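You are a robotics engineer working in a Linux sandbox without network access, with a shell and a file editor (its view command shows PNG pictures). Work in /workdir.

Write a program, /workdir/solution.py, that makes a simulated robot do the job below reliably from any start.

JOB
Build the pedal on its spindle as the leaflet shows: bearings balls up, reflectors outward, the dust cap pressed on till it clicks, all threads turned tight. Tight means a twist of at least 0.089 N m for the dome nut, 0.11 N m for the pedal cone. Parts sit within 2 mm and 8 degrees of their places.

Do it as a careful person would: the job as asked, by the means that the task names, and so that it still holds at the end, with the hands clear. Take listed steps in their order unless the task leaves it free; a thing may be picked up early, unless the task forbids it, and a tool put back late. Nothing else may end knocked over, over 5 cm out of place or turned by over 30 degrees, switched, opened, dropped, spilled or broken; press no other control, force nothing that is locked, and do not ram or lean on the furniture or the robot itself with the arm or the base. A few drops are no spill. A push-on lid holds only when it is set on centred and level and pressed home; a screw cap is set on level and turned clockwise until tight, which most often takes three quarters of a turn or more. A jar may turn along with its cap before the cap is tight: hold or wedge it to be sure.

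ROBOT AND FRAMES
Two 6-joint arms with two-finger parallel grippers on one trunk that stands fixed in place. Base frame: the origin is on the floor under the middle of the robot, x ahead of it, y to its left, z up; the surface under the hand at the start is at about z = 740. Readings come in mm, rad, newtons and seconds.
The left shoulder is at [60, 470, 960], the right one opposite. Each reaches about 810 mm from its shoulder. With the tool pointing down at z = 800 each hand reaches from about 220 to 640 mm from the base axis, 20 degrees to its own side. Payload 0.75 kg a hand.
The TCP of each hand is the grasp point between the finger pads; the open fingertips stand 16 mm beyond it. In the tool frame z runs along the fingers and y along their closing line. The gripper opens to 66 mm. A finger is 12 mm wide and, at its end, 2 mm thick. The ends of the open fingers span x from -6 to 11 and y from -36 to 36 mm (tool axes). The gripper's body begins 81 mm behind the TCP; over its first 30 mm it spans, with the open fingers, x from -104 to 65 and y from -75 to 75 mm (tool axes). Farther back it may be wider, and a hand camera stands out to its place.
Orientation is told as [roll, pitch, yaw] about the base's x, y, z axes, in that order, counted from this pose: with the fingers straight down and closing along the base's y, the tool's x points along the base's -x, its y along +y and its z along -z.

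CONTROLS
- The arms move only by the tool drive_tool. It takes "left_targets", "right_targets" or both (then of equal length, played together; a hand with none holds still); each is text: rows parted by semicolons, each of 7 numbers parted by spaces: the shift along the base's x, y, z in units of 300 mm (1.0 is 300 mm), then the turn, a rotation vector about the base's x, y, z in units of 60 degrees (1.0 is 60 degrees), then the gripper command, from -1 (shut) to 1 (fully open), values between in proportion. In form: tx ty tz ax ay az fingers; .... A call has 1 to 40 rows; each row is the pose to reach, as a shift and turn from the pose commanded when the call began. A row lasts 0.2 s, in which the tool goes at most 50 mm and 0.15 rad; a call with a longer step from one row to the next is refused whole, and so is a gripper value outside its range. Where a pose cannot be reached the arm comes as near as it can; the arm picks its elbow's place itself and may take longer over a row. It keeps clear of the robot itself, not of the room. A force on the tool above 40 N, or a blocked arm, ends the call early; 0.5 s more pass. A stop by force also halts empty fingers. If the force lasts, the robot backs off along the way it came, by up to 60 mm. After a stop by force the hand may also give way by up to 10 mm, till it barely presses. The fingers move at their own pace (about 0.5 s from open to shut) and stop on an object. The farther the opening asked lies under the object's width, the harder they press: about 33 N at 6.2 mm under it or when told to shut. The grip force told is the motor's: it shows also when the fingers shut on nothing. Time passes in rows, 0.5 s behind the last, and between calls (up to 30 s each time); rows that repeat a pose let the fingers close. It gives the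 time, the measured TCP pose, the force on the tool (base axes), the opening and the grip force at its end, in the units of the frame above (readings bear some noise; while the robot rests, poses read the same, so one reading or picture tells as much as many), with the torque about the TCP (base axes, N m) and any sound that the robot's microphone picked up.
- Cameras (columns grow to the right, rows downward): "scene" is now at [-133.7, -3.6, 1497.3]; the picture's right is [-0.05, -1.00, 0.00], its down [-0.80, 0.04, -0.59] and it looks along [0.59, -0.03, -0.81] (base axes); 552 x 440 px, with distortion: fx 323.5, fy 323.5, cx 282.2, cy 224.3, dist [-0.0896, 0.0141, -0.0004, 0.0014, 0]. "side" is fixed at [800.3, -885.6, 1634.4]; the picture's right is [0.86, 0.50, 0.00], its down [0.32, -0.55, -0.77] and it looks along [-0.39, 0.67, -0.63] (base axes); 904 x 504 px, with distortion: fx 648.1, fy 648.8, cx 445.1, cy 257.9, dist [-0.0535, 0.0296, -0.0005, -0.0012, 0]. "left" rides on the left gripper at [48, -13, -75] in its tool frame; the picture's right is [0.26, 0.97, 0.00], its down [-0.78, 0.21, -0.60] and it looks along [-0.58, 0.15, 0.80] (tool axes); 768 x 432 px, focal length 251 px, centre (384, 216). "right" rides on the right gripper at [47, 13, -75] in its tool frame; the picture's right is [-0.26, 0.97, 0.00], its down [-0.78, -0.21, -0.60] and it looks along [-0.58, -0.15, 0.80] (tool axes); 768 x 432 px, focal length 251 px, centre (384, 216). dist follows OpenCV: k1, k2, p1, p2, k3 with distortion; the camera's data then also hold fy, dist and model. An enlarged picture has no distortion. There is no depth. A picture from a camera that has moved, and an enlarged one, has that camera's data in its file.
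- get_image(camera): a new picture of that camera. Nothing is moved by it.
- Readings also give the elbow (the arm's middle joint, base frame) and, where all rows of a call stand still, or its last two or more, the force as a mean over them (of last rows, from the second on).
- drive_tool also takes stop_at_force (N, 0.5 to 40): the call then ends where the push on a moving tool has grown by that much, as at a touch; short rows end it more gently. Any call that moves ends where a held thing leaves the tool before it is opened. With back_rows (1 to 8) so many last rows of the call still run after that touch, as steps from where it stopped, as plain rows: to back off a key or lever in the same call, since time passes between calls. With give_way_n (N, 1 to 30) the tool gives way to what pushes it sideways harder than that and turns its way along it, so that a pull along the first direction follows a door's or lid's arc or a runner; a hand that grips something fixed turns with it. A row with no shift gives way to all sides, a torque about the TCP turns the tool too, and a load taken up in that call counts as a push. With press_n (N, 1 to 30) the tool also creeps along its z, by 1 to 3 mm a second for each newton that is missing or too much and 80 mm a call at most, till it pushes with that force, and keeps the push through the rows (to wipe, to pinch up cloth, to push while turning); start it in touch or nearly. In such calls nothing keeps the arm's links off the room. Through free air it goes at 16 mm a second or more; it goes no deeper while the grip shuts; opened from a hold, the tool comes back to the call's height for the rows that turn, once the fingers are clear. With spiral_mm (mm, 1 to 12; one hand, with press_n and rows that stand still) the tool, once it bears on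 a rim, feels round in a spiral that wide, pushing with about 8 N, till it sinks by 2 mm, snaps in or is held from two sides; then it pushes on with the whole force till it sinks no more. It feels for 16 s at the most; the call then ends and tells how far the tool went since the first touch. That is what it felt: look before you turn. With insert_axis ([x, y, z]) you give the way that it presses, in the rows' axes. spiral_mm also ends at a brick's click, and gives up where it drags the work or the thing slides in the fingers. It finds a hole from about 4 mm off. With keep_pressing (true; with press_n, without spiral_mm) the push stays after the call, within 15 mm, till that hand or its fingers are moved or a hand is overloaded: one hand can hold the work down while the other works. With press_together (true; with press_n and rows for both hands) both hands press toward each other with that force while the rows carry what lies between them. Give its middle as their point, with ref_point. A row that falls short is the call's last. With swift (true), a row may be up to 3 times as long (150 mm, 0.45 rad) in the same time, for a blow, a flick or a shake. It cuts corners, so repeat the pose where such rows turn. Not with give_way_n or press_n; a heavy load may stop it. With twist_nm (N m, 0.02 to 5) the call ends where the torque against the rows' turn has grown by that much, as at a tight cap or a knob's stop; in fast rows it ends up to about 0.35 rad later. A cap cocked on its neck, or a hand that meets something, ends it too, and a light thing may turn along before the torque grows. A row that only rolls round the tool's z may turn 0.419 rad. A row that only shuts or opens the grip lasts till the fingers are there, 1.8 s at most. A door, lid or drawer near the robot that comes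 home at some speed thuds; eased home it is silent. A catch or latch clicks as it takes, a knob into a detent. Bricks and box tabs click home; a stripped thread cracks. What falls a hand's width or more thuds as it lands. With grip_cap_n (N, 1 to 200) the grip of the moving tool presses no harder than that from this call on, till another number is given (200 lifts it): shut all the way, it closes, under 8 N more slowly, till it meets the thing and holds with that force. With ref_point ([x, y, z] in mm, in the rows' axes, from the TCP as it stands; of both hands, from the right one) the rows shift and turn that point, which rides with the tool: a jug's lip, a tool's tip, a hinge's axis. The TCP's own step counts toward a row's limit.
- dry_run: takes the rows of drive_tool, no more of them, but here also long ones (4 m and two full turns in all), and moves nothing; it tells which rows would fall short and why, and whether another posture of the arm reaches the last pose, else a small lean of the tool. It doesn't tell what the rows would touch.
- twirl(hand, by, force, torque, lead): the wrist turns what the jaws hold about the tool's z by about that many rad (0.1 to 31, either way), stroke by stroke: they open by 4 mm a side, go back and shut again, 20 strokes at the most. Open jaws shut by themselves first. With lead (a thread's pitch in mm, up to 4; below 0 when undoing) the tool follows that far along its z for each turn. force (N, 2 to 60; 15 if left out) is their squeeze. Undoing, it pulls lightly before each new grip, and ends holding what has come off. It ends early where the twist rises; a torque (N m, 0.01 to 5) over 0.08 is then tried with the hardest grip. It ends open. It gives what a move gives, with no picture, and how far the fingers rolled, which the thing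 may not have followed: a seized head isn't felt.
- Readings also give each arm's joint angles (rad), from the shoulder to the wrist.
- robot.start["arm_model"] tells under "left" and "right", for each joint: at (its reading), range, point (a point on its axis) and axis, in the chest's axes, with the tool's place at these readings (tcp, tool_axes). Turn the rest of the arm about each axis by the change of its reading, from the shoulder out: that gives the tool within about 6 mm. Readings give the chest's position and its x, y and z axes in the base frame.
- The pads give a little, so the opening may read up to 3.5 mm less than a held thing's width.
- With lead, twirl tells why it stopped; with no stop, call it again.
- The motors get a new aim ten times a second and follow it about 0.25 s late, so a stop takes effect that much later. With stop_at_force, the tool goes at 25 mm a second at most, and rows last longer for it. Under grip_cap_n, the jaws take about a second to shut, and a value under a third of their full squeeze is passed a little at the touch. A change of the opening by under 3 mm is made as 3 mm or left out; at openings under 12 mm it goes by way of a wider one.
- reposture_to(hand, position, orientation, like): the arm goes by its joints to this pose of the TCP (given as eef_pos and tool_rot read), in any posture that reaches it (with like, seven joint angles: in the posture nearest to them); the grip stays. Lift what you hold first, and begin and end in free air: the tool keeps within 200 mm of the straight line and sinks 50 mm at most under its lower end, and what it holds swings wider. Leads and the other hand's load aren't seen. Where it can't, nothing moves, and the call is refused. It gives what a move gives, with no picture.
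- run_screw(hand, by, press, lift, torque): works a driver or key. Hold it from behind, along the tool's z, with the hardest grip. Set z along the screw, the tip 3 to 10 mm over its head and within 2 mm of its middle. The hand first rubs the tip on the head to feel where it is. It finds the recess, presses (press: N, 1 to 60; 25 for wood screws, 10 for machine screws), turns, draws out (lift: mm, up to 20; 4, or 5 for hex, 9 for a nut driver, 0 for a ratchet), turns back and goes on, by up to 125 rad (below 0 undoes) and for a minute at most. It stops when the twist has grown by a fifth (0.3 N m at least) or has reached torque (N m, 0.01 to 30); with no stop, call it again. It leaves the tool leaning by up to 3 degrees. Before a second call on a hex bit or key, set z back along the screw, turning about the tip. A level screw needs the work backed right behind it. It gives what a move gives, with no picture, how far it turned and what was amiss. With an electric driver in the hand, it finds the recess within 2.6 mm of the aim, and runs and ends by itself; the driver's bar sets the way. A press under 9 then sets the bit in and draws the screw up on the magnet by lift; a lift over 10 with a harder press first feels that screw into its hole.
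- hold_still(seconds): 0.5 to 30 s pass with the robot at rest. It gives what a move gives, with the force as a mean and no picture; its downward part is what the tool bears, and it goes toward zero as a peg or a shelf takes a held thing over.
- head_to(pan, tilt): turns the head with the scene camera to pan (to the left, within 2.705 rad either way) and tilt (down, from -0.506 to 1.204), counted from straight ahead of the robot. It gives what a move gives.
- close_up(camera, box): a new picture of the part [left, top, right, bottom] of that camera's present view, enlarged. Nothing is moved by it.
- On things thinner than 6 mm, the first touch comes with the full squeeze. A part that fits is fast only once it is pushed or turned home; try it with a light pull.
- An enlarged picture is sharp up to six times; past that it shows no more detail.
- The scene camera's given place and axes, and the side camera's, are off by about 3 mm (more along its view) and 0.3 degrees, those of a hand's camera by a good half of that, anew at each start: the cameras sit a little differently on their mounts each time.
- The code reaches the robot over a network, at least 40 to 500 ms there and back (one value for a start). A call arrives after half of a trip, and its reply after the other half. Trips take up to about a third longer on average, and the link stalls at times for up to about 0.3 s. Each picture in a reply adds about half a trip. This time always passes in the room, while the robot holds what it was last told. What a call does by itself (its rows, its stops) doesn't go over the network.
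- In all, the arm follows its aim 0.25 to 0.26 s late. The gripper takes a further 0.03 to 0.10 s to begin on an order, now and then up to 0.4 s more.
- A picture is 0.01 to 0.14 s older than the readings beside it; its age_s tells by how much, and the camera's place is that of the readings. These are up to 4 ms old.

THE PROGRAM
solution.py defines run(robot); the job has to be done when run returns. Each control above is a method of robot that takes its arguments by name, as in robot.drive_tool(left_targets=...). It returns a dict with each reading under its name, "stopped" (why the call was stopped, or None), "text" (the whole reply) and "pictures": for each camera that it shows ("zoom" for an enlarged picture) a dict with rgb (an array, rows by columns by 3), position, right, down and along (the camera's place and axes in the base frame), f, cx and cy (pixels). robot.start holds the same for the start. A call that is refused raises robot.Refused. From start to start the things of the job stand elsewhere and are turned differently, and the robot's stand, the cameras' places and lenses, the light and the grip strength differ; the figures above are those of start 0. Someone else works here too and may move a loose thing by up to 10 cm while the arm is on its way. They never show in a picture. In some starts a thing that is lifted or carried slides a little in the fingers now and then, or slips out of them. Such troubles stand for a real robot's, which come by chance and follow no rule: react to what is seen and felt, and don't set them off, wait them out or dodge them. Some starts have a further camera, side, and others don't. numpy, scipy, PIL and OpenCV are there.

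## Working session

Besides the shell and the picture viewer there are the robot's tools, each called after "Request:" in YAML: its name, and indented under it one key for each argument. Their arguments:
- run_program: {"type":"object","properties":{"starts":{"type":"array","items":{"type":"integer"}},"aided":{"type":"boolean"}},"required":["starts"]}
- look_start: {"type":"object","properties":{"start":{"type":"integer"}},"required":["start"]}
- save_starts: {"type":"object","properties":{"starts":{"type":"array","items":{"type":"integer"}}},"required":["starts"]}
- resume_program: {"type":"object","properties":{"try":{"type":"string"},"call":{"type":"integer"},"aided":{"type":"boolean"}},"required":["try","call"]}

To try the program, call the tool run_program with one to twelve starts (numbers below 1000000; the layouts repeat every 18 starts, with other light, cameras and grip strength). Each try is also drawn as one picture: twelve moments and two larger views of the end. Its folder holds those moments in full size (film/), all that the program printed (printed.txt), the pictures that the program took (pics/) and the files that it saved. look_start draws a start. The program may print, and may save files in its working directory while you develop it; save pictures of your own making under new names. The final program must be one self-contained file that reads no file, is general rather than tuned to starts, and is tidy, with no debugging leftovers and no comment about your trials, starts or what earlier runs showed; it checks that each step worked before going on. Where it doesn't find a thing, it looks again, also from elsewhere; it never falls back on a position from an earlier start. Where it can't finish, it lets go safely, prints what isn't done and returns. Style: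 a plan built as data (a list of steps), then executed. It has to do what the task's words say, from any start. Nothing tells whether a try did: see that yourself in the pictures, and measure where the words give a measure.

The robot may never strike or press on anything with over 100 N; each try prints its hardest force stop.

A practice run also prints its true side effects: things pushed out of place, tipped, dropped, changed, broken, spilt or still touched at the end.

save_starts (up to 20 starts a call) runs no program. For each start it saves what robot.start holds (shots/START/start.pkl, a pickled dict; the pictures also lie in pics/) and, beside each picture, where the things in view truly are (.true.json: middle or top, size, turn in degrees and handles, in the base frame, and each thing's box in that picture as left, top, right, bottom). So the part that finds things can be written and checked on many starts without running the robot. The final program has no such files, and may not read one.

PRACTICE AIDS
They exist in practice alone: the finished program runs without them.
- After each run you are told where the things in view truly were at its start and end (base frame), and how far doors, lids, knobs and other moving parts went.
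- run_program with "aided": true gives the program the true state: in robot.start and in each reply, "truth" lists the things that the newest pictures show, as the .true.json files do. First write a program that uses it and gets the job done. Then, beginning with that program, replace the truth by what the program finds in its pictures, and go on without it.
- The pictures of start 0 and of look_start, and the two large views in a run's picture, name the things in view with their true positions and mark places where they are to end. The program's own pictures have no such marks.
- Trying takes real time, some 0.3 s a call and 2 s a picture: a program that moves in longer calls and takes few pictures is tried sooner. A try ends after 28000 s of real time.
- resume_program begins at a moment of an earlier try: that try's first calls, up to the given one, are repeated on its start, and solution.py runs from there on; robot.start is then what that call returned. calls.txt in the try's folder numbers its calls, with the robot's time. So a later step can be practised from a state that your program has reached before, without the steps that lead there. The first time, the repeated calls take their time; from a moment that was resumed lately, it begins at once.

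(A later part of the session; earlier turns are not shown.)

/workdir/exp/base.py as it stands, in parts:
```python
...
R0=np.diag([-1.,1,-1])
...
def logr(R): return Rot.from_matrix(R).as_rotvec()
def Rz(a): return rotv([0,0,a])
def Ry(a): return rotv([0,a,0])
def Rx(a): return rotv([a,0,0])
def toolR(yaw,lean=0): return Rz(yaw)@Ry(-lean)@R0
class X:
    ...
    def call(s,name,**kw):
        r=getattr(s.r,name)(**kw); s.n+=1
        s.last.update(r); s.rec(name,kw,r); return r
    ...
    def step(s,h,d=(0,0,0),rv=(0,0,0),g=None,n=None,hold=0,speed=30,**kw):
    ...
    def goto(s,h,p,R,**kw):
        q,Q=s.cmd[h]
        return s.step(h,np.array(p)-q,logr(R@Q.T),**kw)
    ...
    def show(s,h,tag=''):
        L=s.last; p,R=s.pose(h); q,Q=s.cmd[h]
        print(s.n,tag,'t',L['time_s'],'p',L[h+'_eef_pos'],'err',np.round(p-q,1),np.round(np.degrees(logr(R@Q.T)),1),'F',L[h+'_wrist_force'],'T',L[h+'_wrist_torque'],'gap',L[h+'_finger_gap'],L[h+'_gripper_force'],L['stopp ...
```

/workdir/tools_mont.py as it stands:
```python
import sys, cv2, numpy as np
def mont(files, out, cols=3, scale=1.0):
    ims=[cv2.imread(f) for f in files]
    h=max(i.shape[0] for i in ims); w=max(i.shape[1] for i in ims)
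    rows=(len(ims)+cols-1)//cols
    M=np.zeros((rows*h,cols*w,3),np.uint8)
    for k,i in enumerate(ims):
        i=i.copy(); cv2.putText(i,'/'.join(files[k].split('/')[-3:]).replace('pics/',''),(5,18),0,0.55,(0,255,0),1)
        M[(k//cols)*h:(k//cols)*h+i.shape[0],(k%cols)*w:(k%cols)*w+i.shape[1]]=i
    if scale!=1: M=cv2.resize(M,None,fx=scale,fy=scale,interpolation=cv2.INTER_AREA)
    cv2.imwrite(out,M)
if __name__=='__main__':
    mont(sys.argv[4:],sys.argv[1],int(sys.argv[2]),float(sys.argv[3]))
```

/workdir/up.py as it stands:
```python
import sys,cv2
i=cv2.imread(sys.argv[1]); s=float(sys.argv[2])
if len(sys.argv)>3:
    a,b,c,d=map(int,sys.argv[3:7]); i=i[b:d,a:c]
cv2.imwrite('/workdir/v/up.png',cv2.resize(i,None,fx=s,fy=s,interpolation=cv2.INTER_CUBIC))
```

View /workdir/v/a.png

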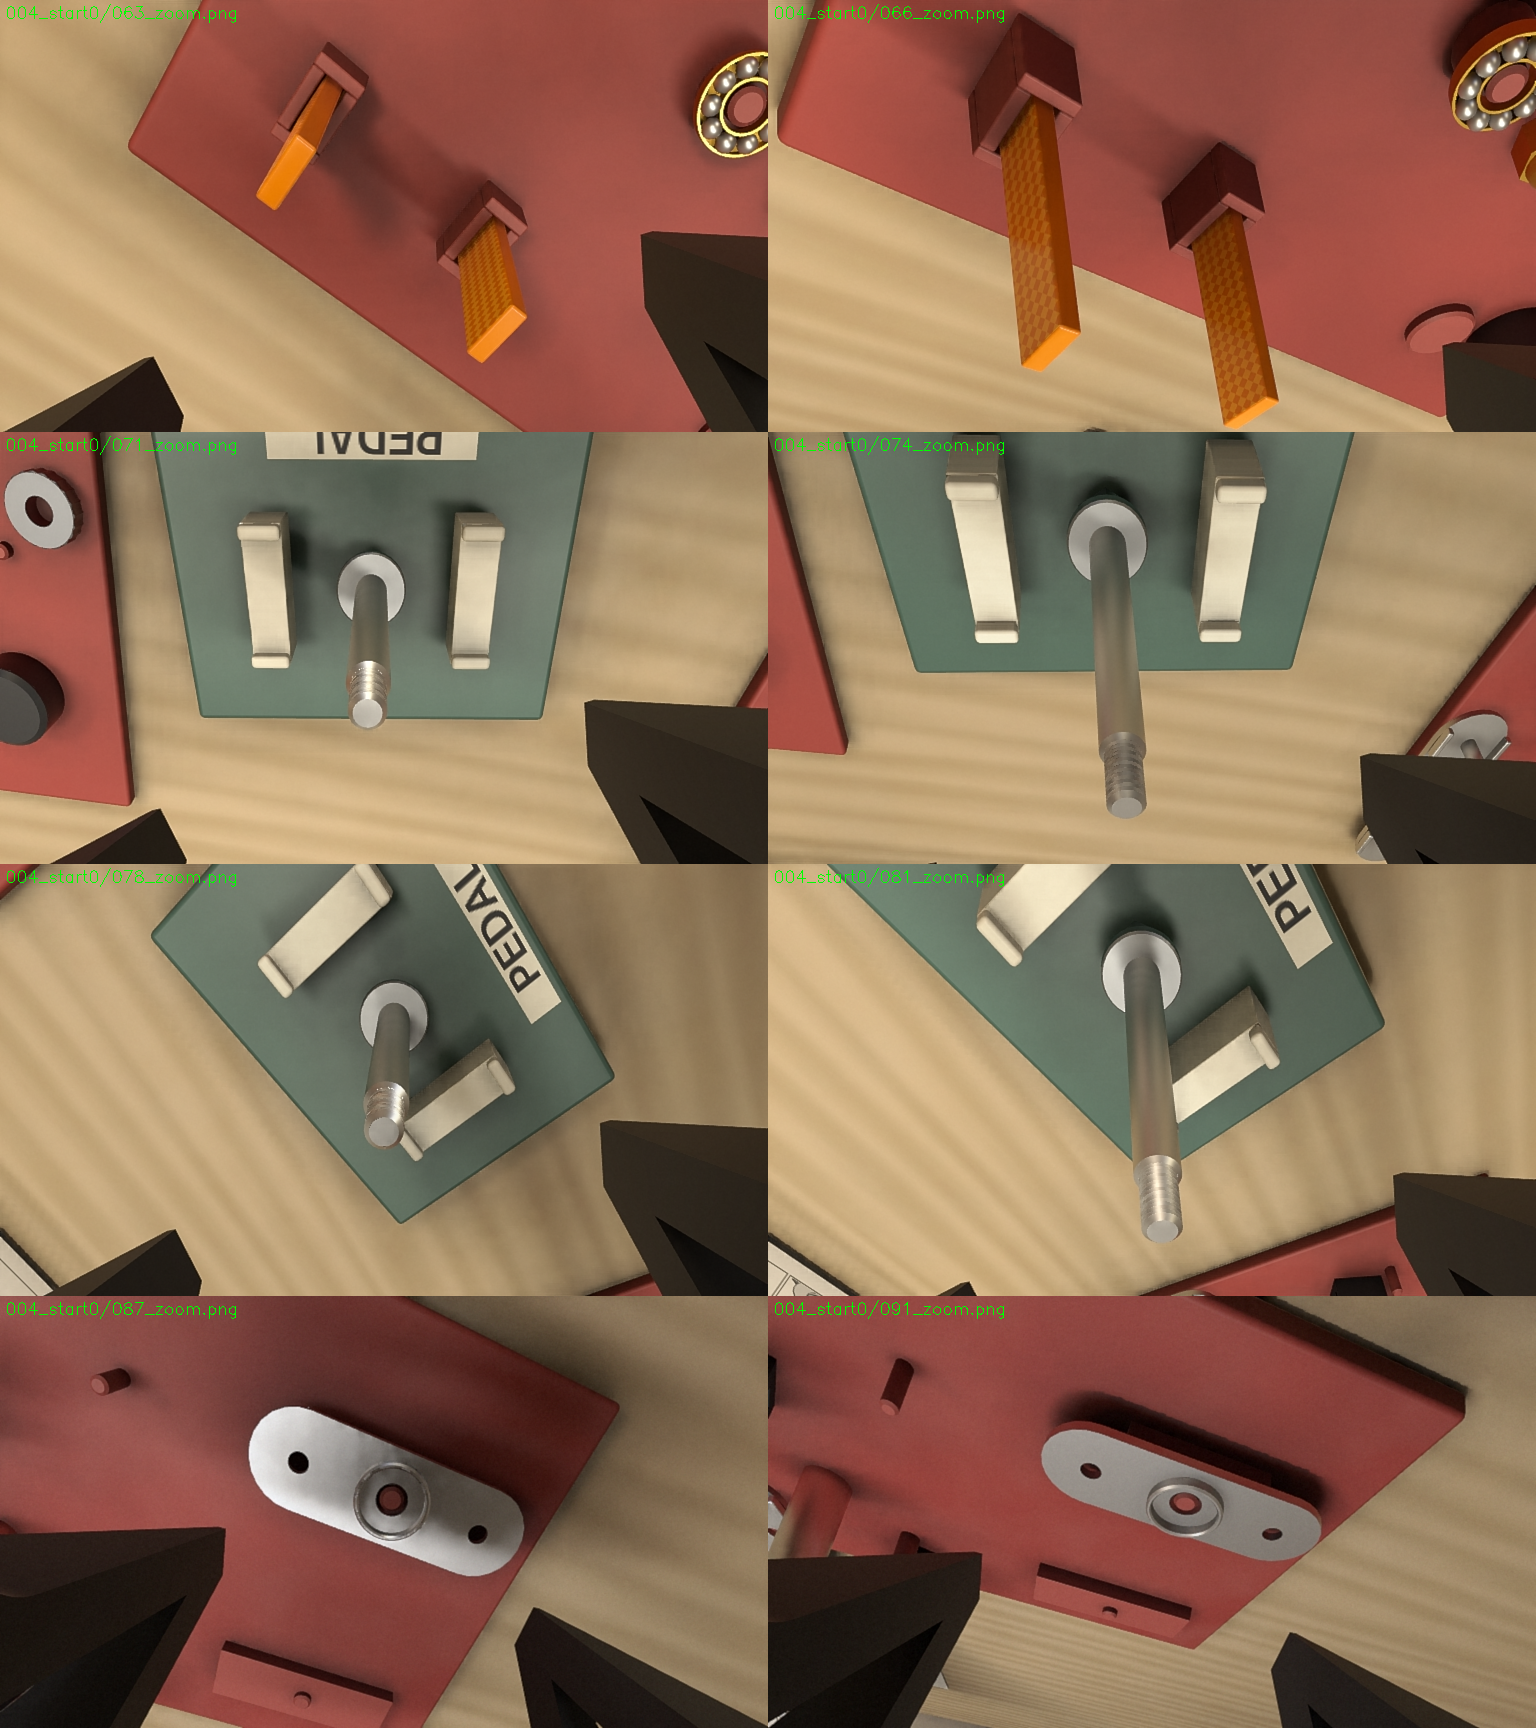

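View /workdir/v/b.png

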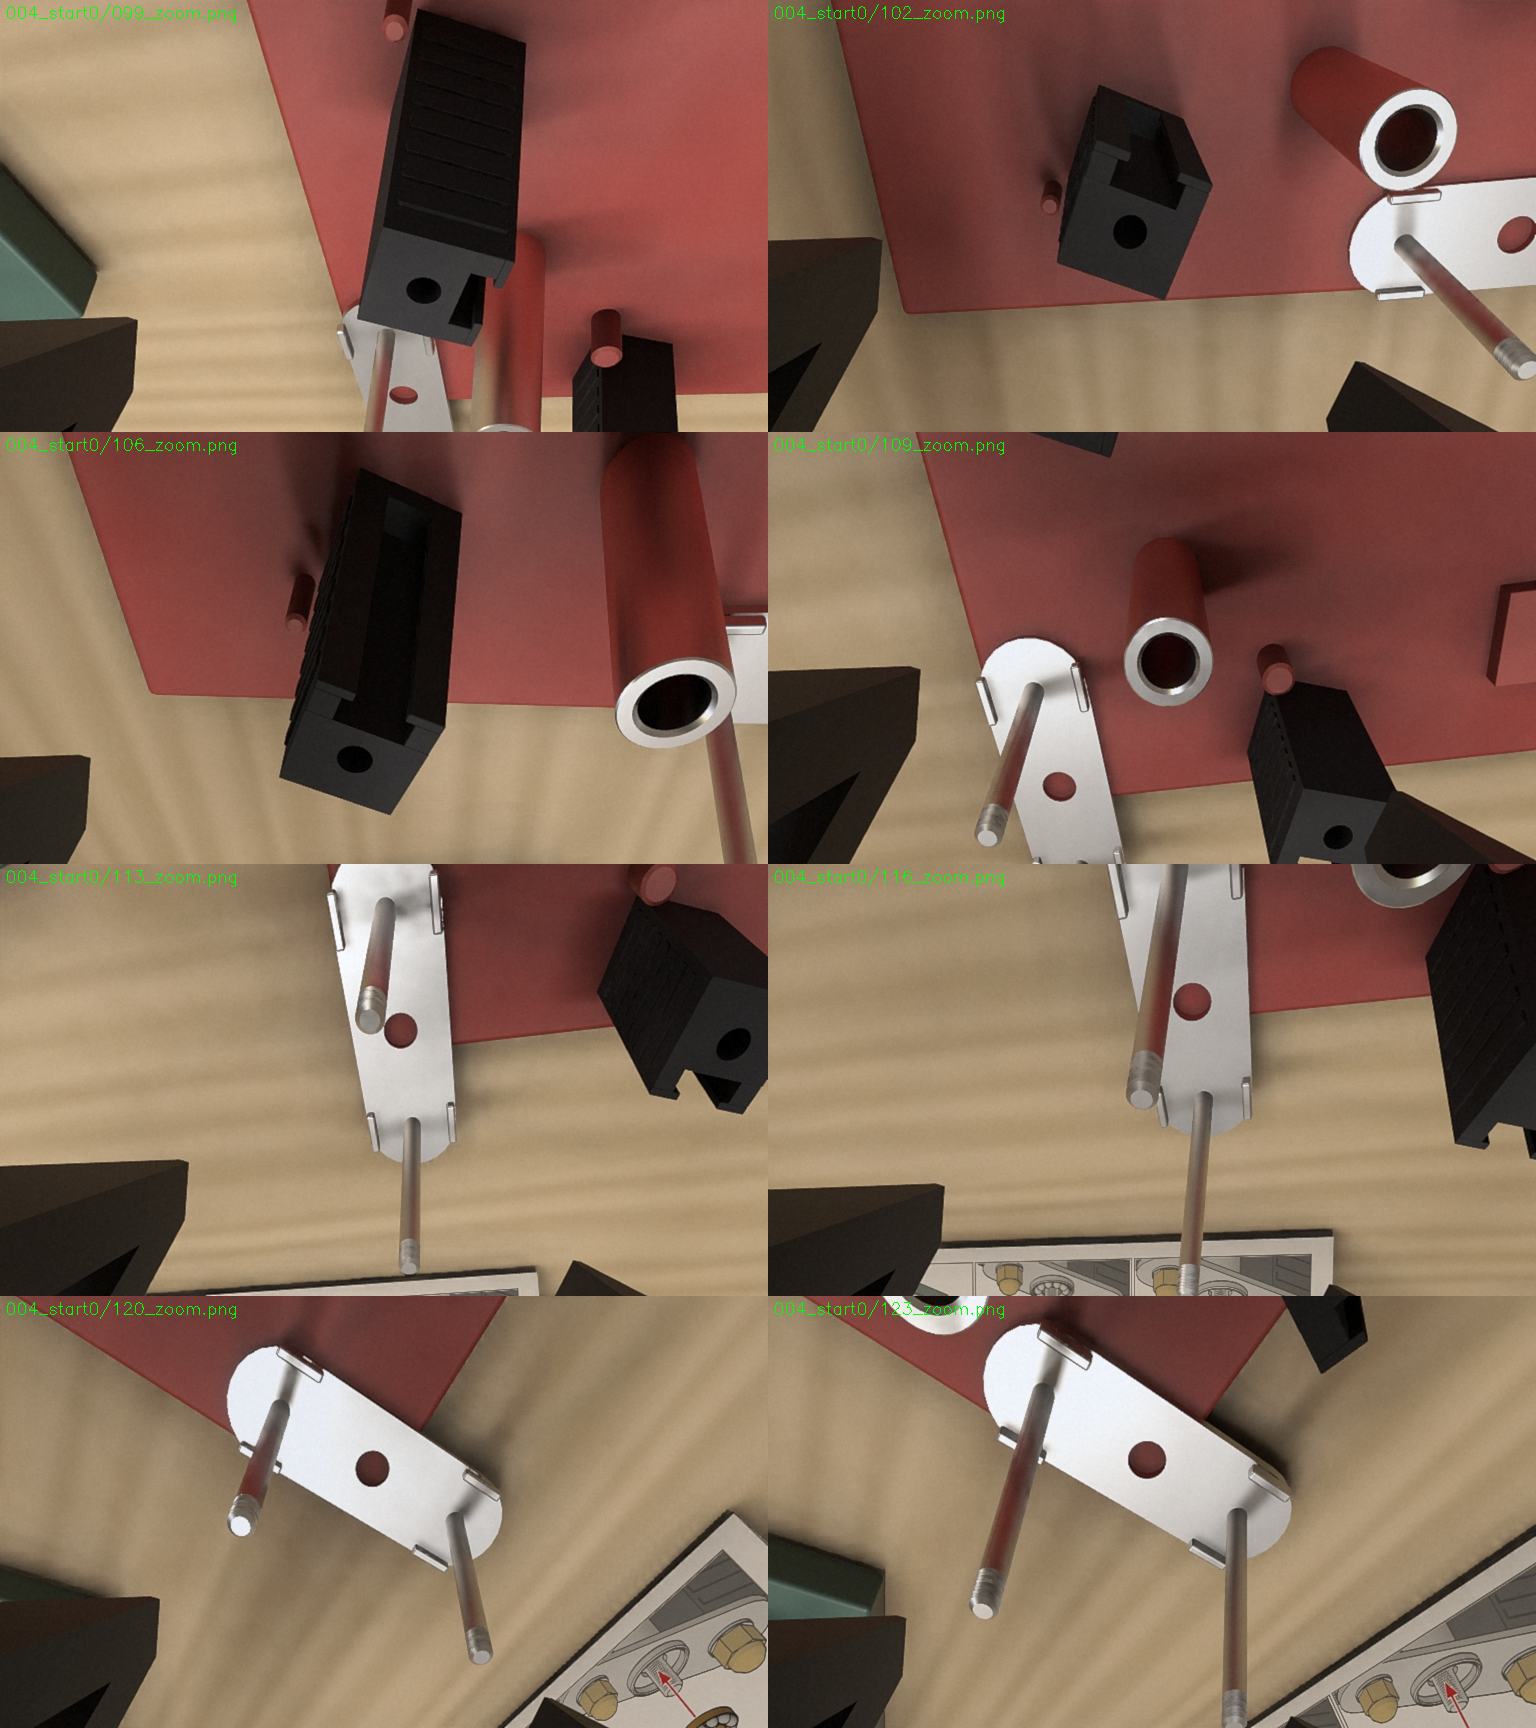

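```bash
cd /workdir
cat > exp/ld.py <<'E'
import pickle, cv2, numpy as np
def load(run):
    L=[]
    with open(f'/workdir/runs/{run}/log.pkl','rb') as f:
        while True:
            try: L.append(pickle.load(f))
            except EOFError: break
    return L
def pic(e,k=None):
    p=dict(e['pics'][k] if k else list(e['pics'].values())[0]); p['rgb']=cv2.imdecode(p['png'],1); return p
E
cat > exp/fk1.py <<'E'
import sys; sys.path.insert(0,'/workdir/exp')
from base import *; from ld import *
from scipy.optimize import least_squares
L=load('004_start0')
def fk(q,h,P):
    s=1 if h=='right' else -1
    p=np.array([60,-470*s,960.])+P[:3]; R=Rz(s*q[0])@Ry(q[1]); p=p+R@[P[3],0,P[4]]
    R=R@Ry(q[3]-np.pi/2); p=p+R@[P[5],0,0]; R=R@Rx(s*q[4])@Ry(q[5])@Rx(s*q[6]); p=p+R@[P[6],P[7],P[8]]
    return p,R@Ry(-np.pi/2)@R0
for h in('left','right'):
    E=[e for e in L if h+'_eef_pos' in e]
    def res(P):
        return np.concatenate([fk(e[h+'_joint angles'],h,P)[0]-e[h+'_eef_pos'] for e in E])
    P=np.array([0,0,0,60,300,300,200,0,0.]); print(h,res(P).reshape(-1,3).mean(0),res(P).reshape(-1,3).std(0))
    r=least_squares(res,P); print(r.x.round(2),r.fun.std())
    print(np.abs([logr(fk(e[h+'_joint angles'],h,P)[1].T@Rot.from_euler('xyz',e[h+'_tool_rot']).as_matrix()@R0) for e in E]).max(0))
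    for e in L:
        if h in e['pics'] and e['n']<30:
            p=pic(e,h); st=e['state']; R=Rot.from_euler('xyz',st[h+'_tool_rot']).as_matrix()@R0
            print(e['n'],(R.T@(p['position']-st[h+'_eef_pos'])).round(2),(np.array([p['right'],p['down'],p['along']])@R).round(4).tolist(),[k for k in e if 'eef' in k])
print({k:v for k,v in pic(L[5]).items() if k not in('rgb','png')},L[5]['kw'])
E
python3 exp/fk1.py
```

```text
left [ 0.19992485 -0.14389707 -0.29594948] [0.18521251 0.19238843 0.18658438]
[-1.0000e-02  1.5000e-01  9.0000e-02  5.9650e+01  2.9992e+02  2.9998e+02
  1.9973e+02 -1.4000e-01  1.7000e-01] 0.16127909097792817
[0.00206284 0.00258996 0.00210087]
0 [ 47.38 -12.95 -75.37] [[0.2554, 0.9668, 0.0003], [-0.7762, 0.2053, -0.596], [-0.5763, 0.152, 0.803]] ['left_eef_pos', 'right_eef_pos']
right [ 0.30175298  0.19793142 -0.15354771] [0.31333412 0.28313003 0.29863582]
[ 4.0000e-01  1.6000e-01 -3.9000e-01  5.9710e+01  2.9985e+02  2.9949e+02
  1.9954e+02 -1.0000e-02 -7.0000e-02] 0.25900853983027744
[0.00151288 0.00241261 0.00358714]
0 [ 47.45  12.1  -74.52] [[-0.2572, 0.9664, -0.0005], [-0.7754, -0.2066, -0.5967], [-0.5767, -0.153, 0.8025]] ['left_eef_pos', 'right_eef_pos']
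4 [ 47.55  12.23 -74.7 ] [[-0.257, 0.9664, 0.0004], [-0.7752, -0.2059, -0.5972], [-0.5771, -0.1537, 0.8021]] []
7 [ 47.73  11.9  -74.72] [[-0.2565, 0.9665, 0.001], [-0.776, -0.2053, -0.5964], [-0.5762, -0.1538, 0.8027]] []
10 [ 47.26  12.05 -74.35] [[-0.2572, 0.9663, 0.0002], [-0.7759, -0.2065, -0.596], [-0.5759, -0.1535, 0.803]] []
13 [ 47.87  11.93 -74.67] [[-0.2559, 0.9667, -0.0003], [-0.7757, -0.2056, -0.5965], [-0.5767, -0.1524, 0.8026]] []
16 [ 47.37  11.99 -74.55] [[-0.2568, 0.9665, 0.0004], [-0.7762, -0.206, -0.5959], [-0.5757, -0.1534, 0.8031]] []
19 [ 47.68  11.86 -74.86] [[-0.255, 0.9669, -0.0008], [-0.7757, -0.205, -0.5969], [-0.5774, -0.1516, 0.8023]] []
22 [ 47.26  12.25 -74.6 ] [[-0.257, 0.9665, 0.0003], [-0.7764, -0.2062, -0.5956], [-0.5757, -0.1532, 0.8033]] []
25 [ 47.56  11.93 -74.57] [[-0.2555, 0.9668, 0.0012], [-0.7766, -0.2045, -0.5959], [-0.5759, -0.1532, 0.803]] []
28 [ 47.48  12.2  -74.98] [[-0.2569, 0.9664, 0.0009], [-0.7762, -0.2058, -0.5958], [-0.5757, -0.1538, 0.8031]] []
{'position': array([ 261.8, -181. ,  892.8]), 'right': array([ 0.259 ,  0.9659, -0.0039]), 'down': array([ 0.7718, -0.2045,  0.6021]), 'along': array([ 0.5808, -0.1589, -0.7984]), 'f': 1203.6, 'cx': 326.4, 'cy': 566.4, 'age_s': 0.018} {'camera': 'right', 'box': [316, 98, 476, 188]}
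```

```bash
cd /workdir; cat >> exp/base.py <<'E'
def fk(q,h):
    s=1 if h=='right' else -1
    p=np.array([60,-470*s,960.]); R=Rz(s*q[0])@Ry(q[1]); p=p+R@[60,0,300]
    R=R@Ry(q[2]-np.pi/2); p=p+R@[300,0,0]; R=R@Rx(s*q[3])@Ry(q[4])@Rx(s*q[5]); p=p+R@[200,0,0]
    return p,R@Ry(-np.pi/2)@R0
def ik(p,R,h):
    s=1 if h=='right' else -1
    w=np.array(p)-200*R[:,2]-[60,-470*s,960.]
    a=np.arctan2(w[1],w[0]); r=np.hypot(w[0],w[1]); d=np.linalg.norm(w); U=np.hypot(60,300)
    e=np.arctan2(w[2],r); up=e+np.arccos((U*U+d*d-9e4)/(2*U*d)); fo=e-np.arccos((9e4+d*d-U*U)/(600*d))
    q1=np.arctan2(300,60)-up; q2=-fo-q1+np.pi/2
    M=(Rz(a)@Ry(-fo)).T@R@(Ry(-np.pi/2)@R0).T
    x,y,z=Rot.from_matrix(M).as_euler('XYX')
    return np.array([s*a,q1,q2,s*x,y,s*z])
def joints(L,h): return np.delete(L[h+'_joint angles'],2)
E
cat > exp/e2.py <<'E'
def run(robot):
    x=X(robot); t0=time.time(); h='right'
    x.goto('left',(350,400,1000),toolR(0)); x.goto('right',(350,-400,1000),toolR(0))
    x.goto(h,(371,-68,940),toolR(0.9),hold=2)
    q0=ik(*x.cmd[h],h); print(q0,joints(x.last,h))
    x.call('get_image',camera=h)
    for j,amp in enumerate([0.02,0.03,0.05,0.05,0.05,0.05]):
        for k in [1,0.75,0.5,0.25,0,-0.25,-0.5,-0.75,-1,-0.5,0,0.5,0]:
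            q=q0.copy(); q[j]+=amp*k
            x.goto(h,*fk(q,h),hold=1)
            a=joints(x.last,h)
            x.call('hold_still',seconds=0.7)
            print(x.n,j,round(amp*k,4),np.round((a-q0)*1000).astype(int),np.round((joints(x.last,h)-q0)*1000).astype(int),x.last[h+'_wrist_force'],x.last[h+'_wrist_torque'])
            if k in(1,-1,0.5,-0.5): x.call('get_image',camera=h)
    x.goto(h,(371,-68,845),toolR(0.9),hold=2); x.show(h)
    x.call('get_image',camera=h)
    x.step(h,g=-1); x.show(h)
    x.call('get_image',camera=h)
    for i in range(4):
        x.step(h,(20,0,0),speed=5,hold=2); x.show(h); r=x.call('get_image',camera='scene'); print(r['truth'][0])
    x.step(h,rv=(0,0,0.7),hold=2); x.show(h); r=x.call('get_image',camera='scene'); print(r['truth'][0])
    for i in range(3):
        x.step(h,(0,0,12),speed=5,hold=2); x.show(h); r=x.call('get_image',camera='scene'); print(r['truth'][0])
    x.step(h,(0,0,-36),speed=5,hold=2); x.show(h)
    x.step(h,g=1); x.step(h,(0,0,100)); r=x.call('get_image',camera='scene'); print(r['truth'][0])
    print(time.time()-t0)
E
cat exp/base.py exp/e2.py > solution.py
```

```text
(no output)
```

Request:
run_program:
  starts: [0]
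  aided: true

```text
start 0: the program ran to its end; ended at 235 s after 220 calls; force stops 0; side effects: none; picture: runs/005_start0/film.png
truly, at the start (base frame, mm): pedal spindle middle [371.0, -68.0, 805.0], turned -86.0 degrees; blue seal middle [313.0, -188.0, 758.0], turned -95.0 degrees; pedal bearing middle [308.0, -245.0, 760.0], turned -95.0 degrees; studded end plate middle [484.0, 87.0, 789.0], turned -7.0 degrees; pedal barrel middle [431.0, 136.0, 782.0], turned 151.0 degrees; rubber tread block middle [378.0, 132.0, 782.0], turned 58.0 degrees; amber reflector middle [418.0, -334.0, 779.0], turned -95.0 degrees; rubber tread block middle [484.0, 163.0, 782.0], turned -27.0 degrees; amber reflector middle [413.0, -382.0, 779.0], turned -95.0 degrees; outer end plate middle [379.0, 280.0, 762.0], turned -99.0 degrees; pedal washer middle [303.0, -305.0, 759.0], turned -95.0 degrees; pedal washer middle [298.0, -359.0, 759.0], turned -95.0 degrees; pedal bearing middle [362.0, -305.0, 760.0], turned -95.0 degrees; dome nut middle [369.0, -272.0, 756.0], turned -50.0 degrees; dome nut middle [376.0, -228.0, 756.0], turned -180.0 degrees; pedal cone middle [358.0, -175.0, 753.0], turned 104.0 degrees
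truly, at the end (base frame, mm): pedal spindle middle [383.0, -69.0, 805.0], turned -82.0 degrees; blue seal middle [313.0, -188.0, 758.0], turned -95.0 degrees; pedal bearing middle [308.0, -245.0, 760.0], turned -95.0 degrees; studded end plate middle [484.0, 87.0, 789.0], turned -7.0 degrees; pedal barrel middle [431.0, 136.0, 782.0], turned 151.0 degrees; rubber tread block middle [378.0, 132.0, 782.0], turned 58.0 degrees; amber reflector middle [418.0, -334.0, 779.0], turned -95.0 degrees; rubber tread block middle [484.0, 163.0, 782.0], turned -27.0 degrees; amber reflector middle [413.0, -382.0, 779.0], turned -95.0 degrees; outer end plate middle [379.0, 280.0, 762.0], turned -99.0 degrees; pedal washer middle [303.0, -305.0, 759.0], turned -95.0 degrees; pedal washer middle [298.0, -359.0, 759.0], turned -95.0 degrees; pedal bearing middle [362.0, -305.0, 760.0], turned -95.0 degrees; dome nut middle [369.0, -272.0, 756.0], turned -50.0 degrees; dome nut middle [376.0, -228.0, 756.0], turned -180.0 degrees; pedal cone middle [358.0, -175.0, 753.0], turned 104.0 degrees
tilt': 0, 'foot_top_z': [740.0, 869.0]}
STOP 203 stopped in row 6 (right hand): the held thing left the tool; the commanded pose is now the measured one []
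203  t 216.5 p [405.4, -64.5, 846.3] err [-5.6  3.5  1.3] [1.2 0.4 0.1] F [-3.8, -4.1, -1.5] T [-0.03, 0.08, -0.01] gap 0.0 25.4 stopped in row 6 (right hand): the held thing left the tool; the commanded pose is now the measured one
{'name': 'pedal spindle', 'centre': [383.0, -69.0, 805.0], 'size': [130.0, 96.0, 129.0], 'yaw': -82.0, 'tilt': 0, 'foot_top_z': [740.0, 869.0]}
205  t 218.7 p [424.6, -62.6, 852.8] err [-6.4  5.4  7.8] [ 1.6 -0.1  0.1] F [-14.5, -14.5, 0.5] T [0.31, -0.19, -0.08] gap 0.0 25.5 None
{'name': 'pedal spindle', 'centre': [383.0, -69.0, 805.0], 'size': [130.0, 96.0, 129.0], 'yaw': -82.0, 'tilt': 0, 'foot_top_z': [740.0, 869.0]}
207  t 220.8 p [444.3, -63.2, 852.1] err [-6.7  4.8  7.1] [1.6 0.1 0.1] F [-14.6, -15.3, -0.2] T [0.31, -0.15, -0.09] gap 0.0 25.3 None
{'name': 'pedal spindle', 'centre': [383.0, -69.0, 805.0], 'size': [130.0, 96.0, 129.0], 'yaw': -82.0, 'tilt': 0, 'foot_top_z': [740.0, 869.0]}
209  t 223.4 p [445.1, -63.2, 852.8] err [-5.9  4.8  7.8] [1.6 1.5 0.1] F [-9.1, -8.1, 2.0] T [-0.15, -0.02, 0.01] gap 0.0 25.9 None
{'name': 'pedal spindle', 'centre': [383.0, -69.0, 805.0], 'size': [130.0, 96.0, 129.0], 'yaw': -82.0, 'tilt': 0, 'foot_top_z': [740.0, 869.0]}
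211  t 225.3 p [445.0, -63.4, 859.2] err [-6.   4.6  2.2] [1.3 1.8 0.2] F [-12.6, -12.8, -2.1] T [0.21, -0.36, -0.01] gap 0.0 25.7 None
{'name': 'pedal spindle', 'centre': [383.0, -69.0, 805.0], 'size': [130.0, 96.0, 129.0], 'yaw': -82.0, 'tilt': 0, 'foot_top_z': [740.0, 869.0]}
213  t 227.2 p [444.5, -64.0, 865.0] err [-6.5  4.  -4. ] [1.  2.1 0.2] F [-9.6, -9.3, -3.5] T [0.18, -0.36, 0.02] gap 0.0 25.7 None
{'name': 'pedal spindle', 'centre': [383.0, -69.0, 805.0], 'size': [130.0, 96.0, 129.0], 'yaw': -82.0, 'tilt': 0, 'foot_top_z': [740.0, 869.0]}
215  t 229.2 p [444.0, -64.5, 872.2] err [-7.   3.5 -8.8] [0.5 2.5 0.3] F [-5.5, -5.7, -4.3] T [0.26, -0.32, -0.01] gap 0.0 26.0 None
{'name': 'pedal spindle', 'centre': [383.0, -69.0, 805.0], 'size': [130.0, 96.0, 129.0], 'yaw': -82.0, 'tilt': 0, 'foot_top_z': [740.0, 869.0]}
217  t 232.2 p [446.6, -62.6, 854.2] err [-4.4  5.4  9.2] [1.8 1.3 0.1] F [2.0, 3.0, 4.7] T [-0.34, 0.16, 0.01] gap 0.0 26.4 None
{'name': 'pedal spindle', 'centre': [383.0, -69.0, 805.0], 'size': [130.0, 96.0, 129.0], 'yaw': -82.0, 'tilt': 0, 'foot_top_z': [740.0, 869.0]}
283.94366240501404
```

```bash
cd /workdir; head -86 runs/005_start0/printed.txt | cut -c1-150 | sed 's/  */ /g'
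```

```text
[ 9.12341590e-01 5.64228046e-01 1.14505949e+00 -8.67361738e-19
 1.43230511e+00 1.23415905e-02] [0.908 0.546 1.176 0.005 1.417 0.016]
6 0 0.02 [ 18 -11 21 5 -10 2] [ 18 -11 21 5 -10 2] [-10.4, -14.8, -2.5] [0.32, -0.14, -0.07]
9 0 0.015 [17 -9 17 5 -8 -2] [17 -9 17 5 -8 -2] [-11.4, -14.6, -2.8] [0.39, -0.15, -0.06]
11 0 0.01 [10 -9 16 5 -8 -3] [10 -9 16 5 -8 -3] [-0.8, -0.9, 2.9] [-0.39, 0.1, 0.03]
14 0 0.005 [ 4 -9 16 5 -8 -5] [ 4 -9 16 5 -8 -5] [-7.8, -10.1, -0.6] [-0.16, 0.0, -0.04]
16 0 0.0 [ 1 -9 16 5 -8 -5] [ 1 -9 16 5 -8 -5] [-9.4, -10.8, -0.6] [0.2, -0.02, -0.01]
18 0 -0.005 [-3 -7 14 5 -8 -5] [-3 -7 14 5 -8 -5] [-8.5, -9.9, -0.2] [0.15, -0.02, -0.02]
20 0 -0.01 [-8 -5 14 5 -8 -5] [-8 -5 14 5 -8 -5] [-10.8, -13.3, -2.3] [0.31, -0.09, 0.01]
23 0 -0.015 [-17 -5 14 5 -11 -5] [-17 -5 14 5 -11 -5] [1.4, 3.3, 4.7] [-0.39, 0.13, -0.01]
25 0 -0.02 [-18 -5 14 5 -11 -3] [-18 -5 14 5 -11 -3] [-7.8, -8.9, -1.2] [0.33, -0.15, 0.01]
28 0 -0.01 [-15 -5 14 5 -11 -2] [-15 -5 14 5 -11 -2] [-7.8, -11.0, -1.1] [0.32, -0.17, 0.0]
31 0 0.0 [-4 -5 12 5 -8 -2] [-4 -5 12 5 -8 -2] [-10.9, -14.4, -3.3] [0.38, -0.14, -0.03]
33 0 0.01 [ 4 -5 12 5 -10 -2] [ 4 -5 12 5 -10 -2] [2.2, 2.9, 3.5] [-0.37, 0.12, -0.01]
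36 0 0.0 [ 1 -5 10 5 -6 -2] [ 1 -5 10 5 -6 -2] [-10.2, -12.3, -2.3] [0.21, -0.1, 0.04]
38 1 0.03 [-1 15 12 5 -8 -3] [-1 17 12 5 -8 -3] [-0.8, 0.0, 2.9] [-0.32, 0.17, -0.04]
41 1 0.0225 [-3 19 12 5 -6 -3] [-3 19 12 5 -6 -3] [-10.5, -12.0, -2.2] [0.23, -0.3, 0.01]
43 1 0.015 [-3 19 12 5 -6 -3] [-3 19 12 5 -6 -3] [-8.5, -11.2, -3.5] [0.19, -0.26, -0.03]
46 1 0.0075 [ -3 19 14 5 -10 -3] [ -3 19 14 5 -10 -3] [6.2, 7.5, 2.5] [-0.19, 0.14, 0.0]
48 1 0.0 [-3 19 14 9 -8 -5] [-3 19 14 9 -8 -5] [5.7, 7.9, 0.8] [-0.39, 0.15, -0.03]
50 1 -0.0075 [ -3 19 14 9 -10 -5] [ -3 19 14 9 -10 -5] [-1.0, -1.5, -3.9] [0.24, -0.06, -0.04]
52 1 -0.015 [-3 19 12 9 -6 -5] [-3 19 12 9 -6 -5] [3.4, 5.2, -3.5] [-0.01, -0.13, 0.0]
55 1 -0.0225 [-3 14 10 9 -6 -5] [-3 14 10 9 -6 -5] [7.1, 9.5, -2.7] [-0.29, 0.07, -0.03]
57 1 -0.03 [-3 7 10 9 -6 -5] [-3 7 10 9 -6 -5] [6.0, 9.1, -2.8] [-0.11, 0.01, -0.02]
60 1 -0.015 [-3 7 10 9 -6 -5] [-3 7 10 9 -6 -5] [2.7, 2.4, -1.7] [-0.2, 0.24, -0.02]
63 1 0.0 [ -3 7 12 9 -11 -5] [-3 7 12 9 -8 -5] [-8.6, -10.6, -3.7] [0.22, -0.3, 0.0]
65 1 0.015 [-3 7 12 9 -8 -5] [-3 7 12 9 -8 -5] [-4.6, -5.2, 2.5] [-0.07, 0.18, -0.01]
68 1 0.0 [-4 7 10 9 -3 -5] [-4 7 10 9 -6 -5] [3.8, 6.8, 2.8] [-0.34, 0.2, -0.01]
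70 2 0.05 [-4 7 52 7 -8 -5] [-4 7 52 7 -8 -5] [3.6, 5.9, 3.6] [-0.13, -0.03, -0.02]
73 2 0.0375 [-4 7 52 7 -6 -5] [-4 7 52 7 -6 -5] [-4.1, -7.8, -1.6] [-0.23, 0.18, 0.0]
75 2 0.025 [-4 7 42 7 -8 -5] [-4 7 42 7 -8 -5] [-4.4, -6.4, -2.4] [-0.12, 0.17, 0.02]
78 2 0.0125 [-4 7 26 7 -6 -5] [-4 7 26 7 -6 -5] [-6.9, -10.0, -2.7] [-0.08, 0.16, 0.02]
80 2 0.0 [-4 7 19 7 -8 -5] [-4 7 19 7 -8 -5] [-5.9, -8.1, -2.1] [-0.06, 0.19, -0.01]
82 2 -0.0125 [-4 7 0 7 -8 -5] [-4 7 0 7 -8 -5] [-8.2, -10.8, -3.7] [0.34, -0.17, 0.02]
84 2 -0.025 [ -4 7 -18 9 -3 -5] [ -4 7 -18 9 -3 -5] [-5.9, -6.4, -1.9] [-0.12, 0.05, -0.03]
87 2 -0.0375 [ -4 7 -33 9 -1 -5] [ -4 7 -33 9 -1 -5] [-9.0, -10.3, -3.4] [0.02, -0.04, 0.01]
89 2 -0.05 [ -4 7 -45 9 -3 -5] [ -4 7 -45 9 -3 -5] [0.7, 1.1, 2.3] [-0.28, 0.26, 0.01]
92 2 -0.025 [ -4 7 -28 9 -3 -5] [ -4 7 -28 9 -3 -5] [3.5, 4.7, 3.9] [-0.12, 0.08, 0.01]
95 2 0.0 [-4 7 -7 7 -4 -5] [-4 7 -5 7 -4 -5] [2.7, 5.4, 1.1] [0.23, -0.26, -0.02]
97 2 0.025 [-4 7 19 7 -4 -5] [-4 7 19 7 -4 -5] [3.5, 4.6, 3.2] [0.21, -0.27, -0.01]
100 2 0.0 [-4 7 9 7 -1 -5] [-4 7 9 7 -1 -5] [-5.8, -6.3, -1.3] [-0.08, 0.05, -0.03]
102 3 0.05 [ -4 7 12 56 -10 -5] [ -4 7 12 56 -10 -5] [-2.6, -3.5, -0.4] [0.05, -0.15, 0.03]
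105 3 0.0375 [ -4 7 12 54 -10 -5] [ -4 7 12 54 -10 -5] [-2.1, -1.6, -1.4] [0.27, -0.07, -0.02]
107 3 0.025 [-4 7 12 38 -6 -5] [-4 7 12 38 -6 -5] [-7.1, -9.3, -3.5] [0.34, -0.14, -0.03]
110 3 0.0125 [-4 7 12 23 -6 -5] [-4 7 12 23 -6 -5] [3.3, 3.2, 2.3] [-0.24, 0.32, 0.02]
112 3 0.0 [-4 7 12 14 -6 -5] [-4 7 12 14 -6 -5] [-2.0, -1.1, -0.1] [-0.11, 0.2, 0.03]
114 3 -0.0125 [-4 7 12 -2 -8 -5] [-4 7 12 -2 -8 -5] [-0.2, -1.8, 1.5] [-0.22, 0.31, 0.03]
116 3 -0.025 [ -4 7 12 -10 -8 -5] [ -4 7 12 -10 -8 -5] [-6.8, -9.8, -3.5] [0.35, -0.16, -0.03]
119 3 -0.0375 [ -4 7 12 -26 -8 -5] [ -4 7 12 -26 -8 -5] [3.5, 3.7, 2.2] [-0.25, 0.31, -0.01]
121 3 -0.05 [ -4 7 12 -35 -8 -5] [ -4 7 12 -35 -8 -5] [-1.7, -1.9, 0.0] [-0.14, 0.27, -0.01]
124 3 -0.025 [ -4 7 10 -17 -8 -5] [ -4 7 10 -17 -8 -5] [-6.2, -7.3, -2.5] [-0.07, -0.06, -0.04]
127 3 0.0 [-4 7 10 7 -8 -5] [-4 7 10 7 -8 -5] [-5.7, -7.3, -1.9] [-0.1, -0.08, -0.02]
129 3 0.025 [-4 7 3 31 -3 -7] [-4 7 3 33 -3 -7] [-5.6, -5.7, -1.1] [0.04, -0.2, -0.02]
132 3 0.0 [-4 7 3 12 -3 -7] [-4 7 3 12 -3 -7] [1.4, 2.5, 2.9] [-0.22, 0.26, 0.01]
134 4 0.05 [-4 7 5 9 41 -7] [-4 7 5 9 41 -7] [-1.7, -1.0, -1.3] [0.27, -0.22, 0.0]
137 4 0.0375 [-4 7 5 9 36 -7] [-4 7 5 9 36 -7] [1.7, 3.3, 1.3] [-0.35, 0.28, 0.0]
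139 4 0.025 [-4 7 5 9 31 -7] [-4 7 5 9 31 -7] [-8.4, -9.2, -0.9] [-0.31, 0.2, -0.01]
142 4 0.0125 [-4 7 5 9 13 -7] [-4 7 5 9 13 -7] [-1.4, -0.8, 0.5] [-0.27, 0.26, 0.02]
144 4 0.0 [-4 7 10 9 -8 -7] [-4 7 10 9 -8 -7] [5.1, 5.6, 3.3] [-0.24, 0.26, 0.03]
146 4 -0.0125 [ -4 7 10 9 -10 -7] [ -4 7 10 9 -10 -7] [-3.8, -6.7, -0.7] [-0.29, 0.2, 0.03]
148 4 -0.025 [ -4 7 9 10 -27 -7] [ -4 7 9 10 -27 -7] [-3.1, -2.1, 0.4] [-0.26, 0.29, -0.02]
151 4 -0.0375 [ -4 7 9 10 -44 -7] [ -4 7 9 10 -44 -7] [4.1, 5.1, 3.4] [-0.24, 0.3, -0.03]
153 4 -0.05 [ -4 7 9 10 -44 -7] [ -4 7 9 10 -44 -7] [-7.8, -9.9, -1.3] [-0.29, 0.21, 0.01]
156 4 -0.025 [ -4 7 9 9 -36 -7] [ -4 7 9 9 -36 -7] [-5.1, -6.3, -2.0] [0.36, -0.12, -0.06]
159 4 0.0 [ -4 7 9 9 -11 -7] [ -4 7 9 9 -11 -7] [-3.0, -4.5, -1.9] [0.31, -0.22, 0.03]
161 4 0.025 [-4 7 9 9 15 -7] [-4 7 9 9 15 -7] [-1.7, -2.0, -1.3] [0.27, -0.2, -0.03]
164 4 0.0 [-4 7 9 9 1 -7] [-4 7 9 9 1 -7] [-3.5, -3.8, -0.7] [-0.27, 0.24, 0.01]
166 5 0.05 [-4 7 9 9 -6 42] [-4 7 9 9 -6 42] [4.9, 7.0, 3.5] [-0.31, 0.22, 0.04]
169 5 0.0375 [-4 7 9 7 -6 40] [-4 7 9 7 -6 40] [-1.2, -1.5, -0.8] [0.05, 0.1, -0.04]
171 5 0.025 [-4 7 9 7 -8 25] [ -4 7 9 7 -10 25] [5.1, 5.8, 3.0] [-0.29, 0.21, -0.01]
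174 5 0.0125 [-4 7 9 7 -6 12] [-4 7 9 7 -6 12] [-5.2, -6.1, -1.8] [0.24, -0.33, -0.03]
176 5 0.0 [-4 7 7 7 -3 -3] [-4 7 7 7 -3 -3] [-8.2, -12.0, -4.8] [0.26, -0.33, -0.02]
178 5 -0.0125 [ -4 7 7 7 -6 -12] [ -4 7 7 7 -6 -12] [-6.4, -9.6, -3.1] [0.23, -0.34, -0.04]
180 5 -0.025 [ -4 7 7 7 -6 -28] [ -4 7 7 7 -6 -28] [-8.4, -9.3, -2.8] [0.23, -0.34, -0.02]
183 5 -0.0375 [ -4 7 7 7 -3 -42] [ -4 7 7 7 -3 -42] [-9.8, -10.8, -4.4] [0.19, -0.32, -0.02]
185 5 -0.05 [ -4 7 7 7 -6 -47] [ -4 7 7 7 -4 -49] [-4.8, -6.1, -2.6] [0.24, -0.29, -0.03]
188 5 -0.025 [ -4 7 7 10 -4 -36] [ -4 7 7 10 -4 -36] [-6.9, -8.8, -2.6] [0.28, -0.24, 0.04]
191 5 0.0 [ -4 7 7 9 -4 -10] [ -4 7 7 9 -4 -10] [1.8, 1.7, 2.6] [-0.15, 0.27, 0.01]
193 5 0.025 [-4 7 7 5 -4 14] [-4 7 7 5 -4 14] [1.4, 1.4, 1.9] [-0.16, 0.32, 0.05]
196 5 0.0 [-4 7 10 10 -8 -2] [-4 7 10 10 -8 -2] [6.2, 8.7, 4.0] [-0.36, 0.12, -0.01]
197 t 210.2 p [370.9, -69.5, 849.0] err [-0.1 -1.5 4. ] [ 0.8 0.2 -0.3] F [1.6, 1.0, 4.4] T [-0.34, 0.16, 0.01] gap 66.0 0.1 None
199 t 211.8 p [372.7, -72.1, 847.3] err [ 1.7 -4.1 2.3] [ 0.7 -0. -0.5] F [0.1, -1.2, 3.8] T [0.06, 0.27, 0.0] gap 9.9 32.7 None
201 t 213.9 p [377.6, -69.9, 845.9] err [-13.4 -1.9 0.9] [0.1 1.6 0.3] F [-24.7, -24.0, 8.3] T [0.35, 0.05, -0.1] gap 9.6 32.8 None
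{'name': 'pedal spindle', 'centre': [374.0, -69.0, 805.0], 'size': [130.0, 96.0, 129.0], 'yaw': -84.0, 'tilt': 0, 'foot_top_z': [740.0, 869.0]}
STOP 203 stopped in row 6 (right hand): the held thing left the tool; the commanded pose is now the measured one []
203 t 216.5 p [405.4, -64.5, 846.3] err [-5.6 3.5 1.3] [1.2 0.4 0.1] F [-3.8, -4.1, -1.5] T [-0.03, 0.08, -0.01] gap 0.0 25.4 stopped in row 6 (rig
```

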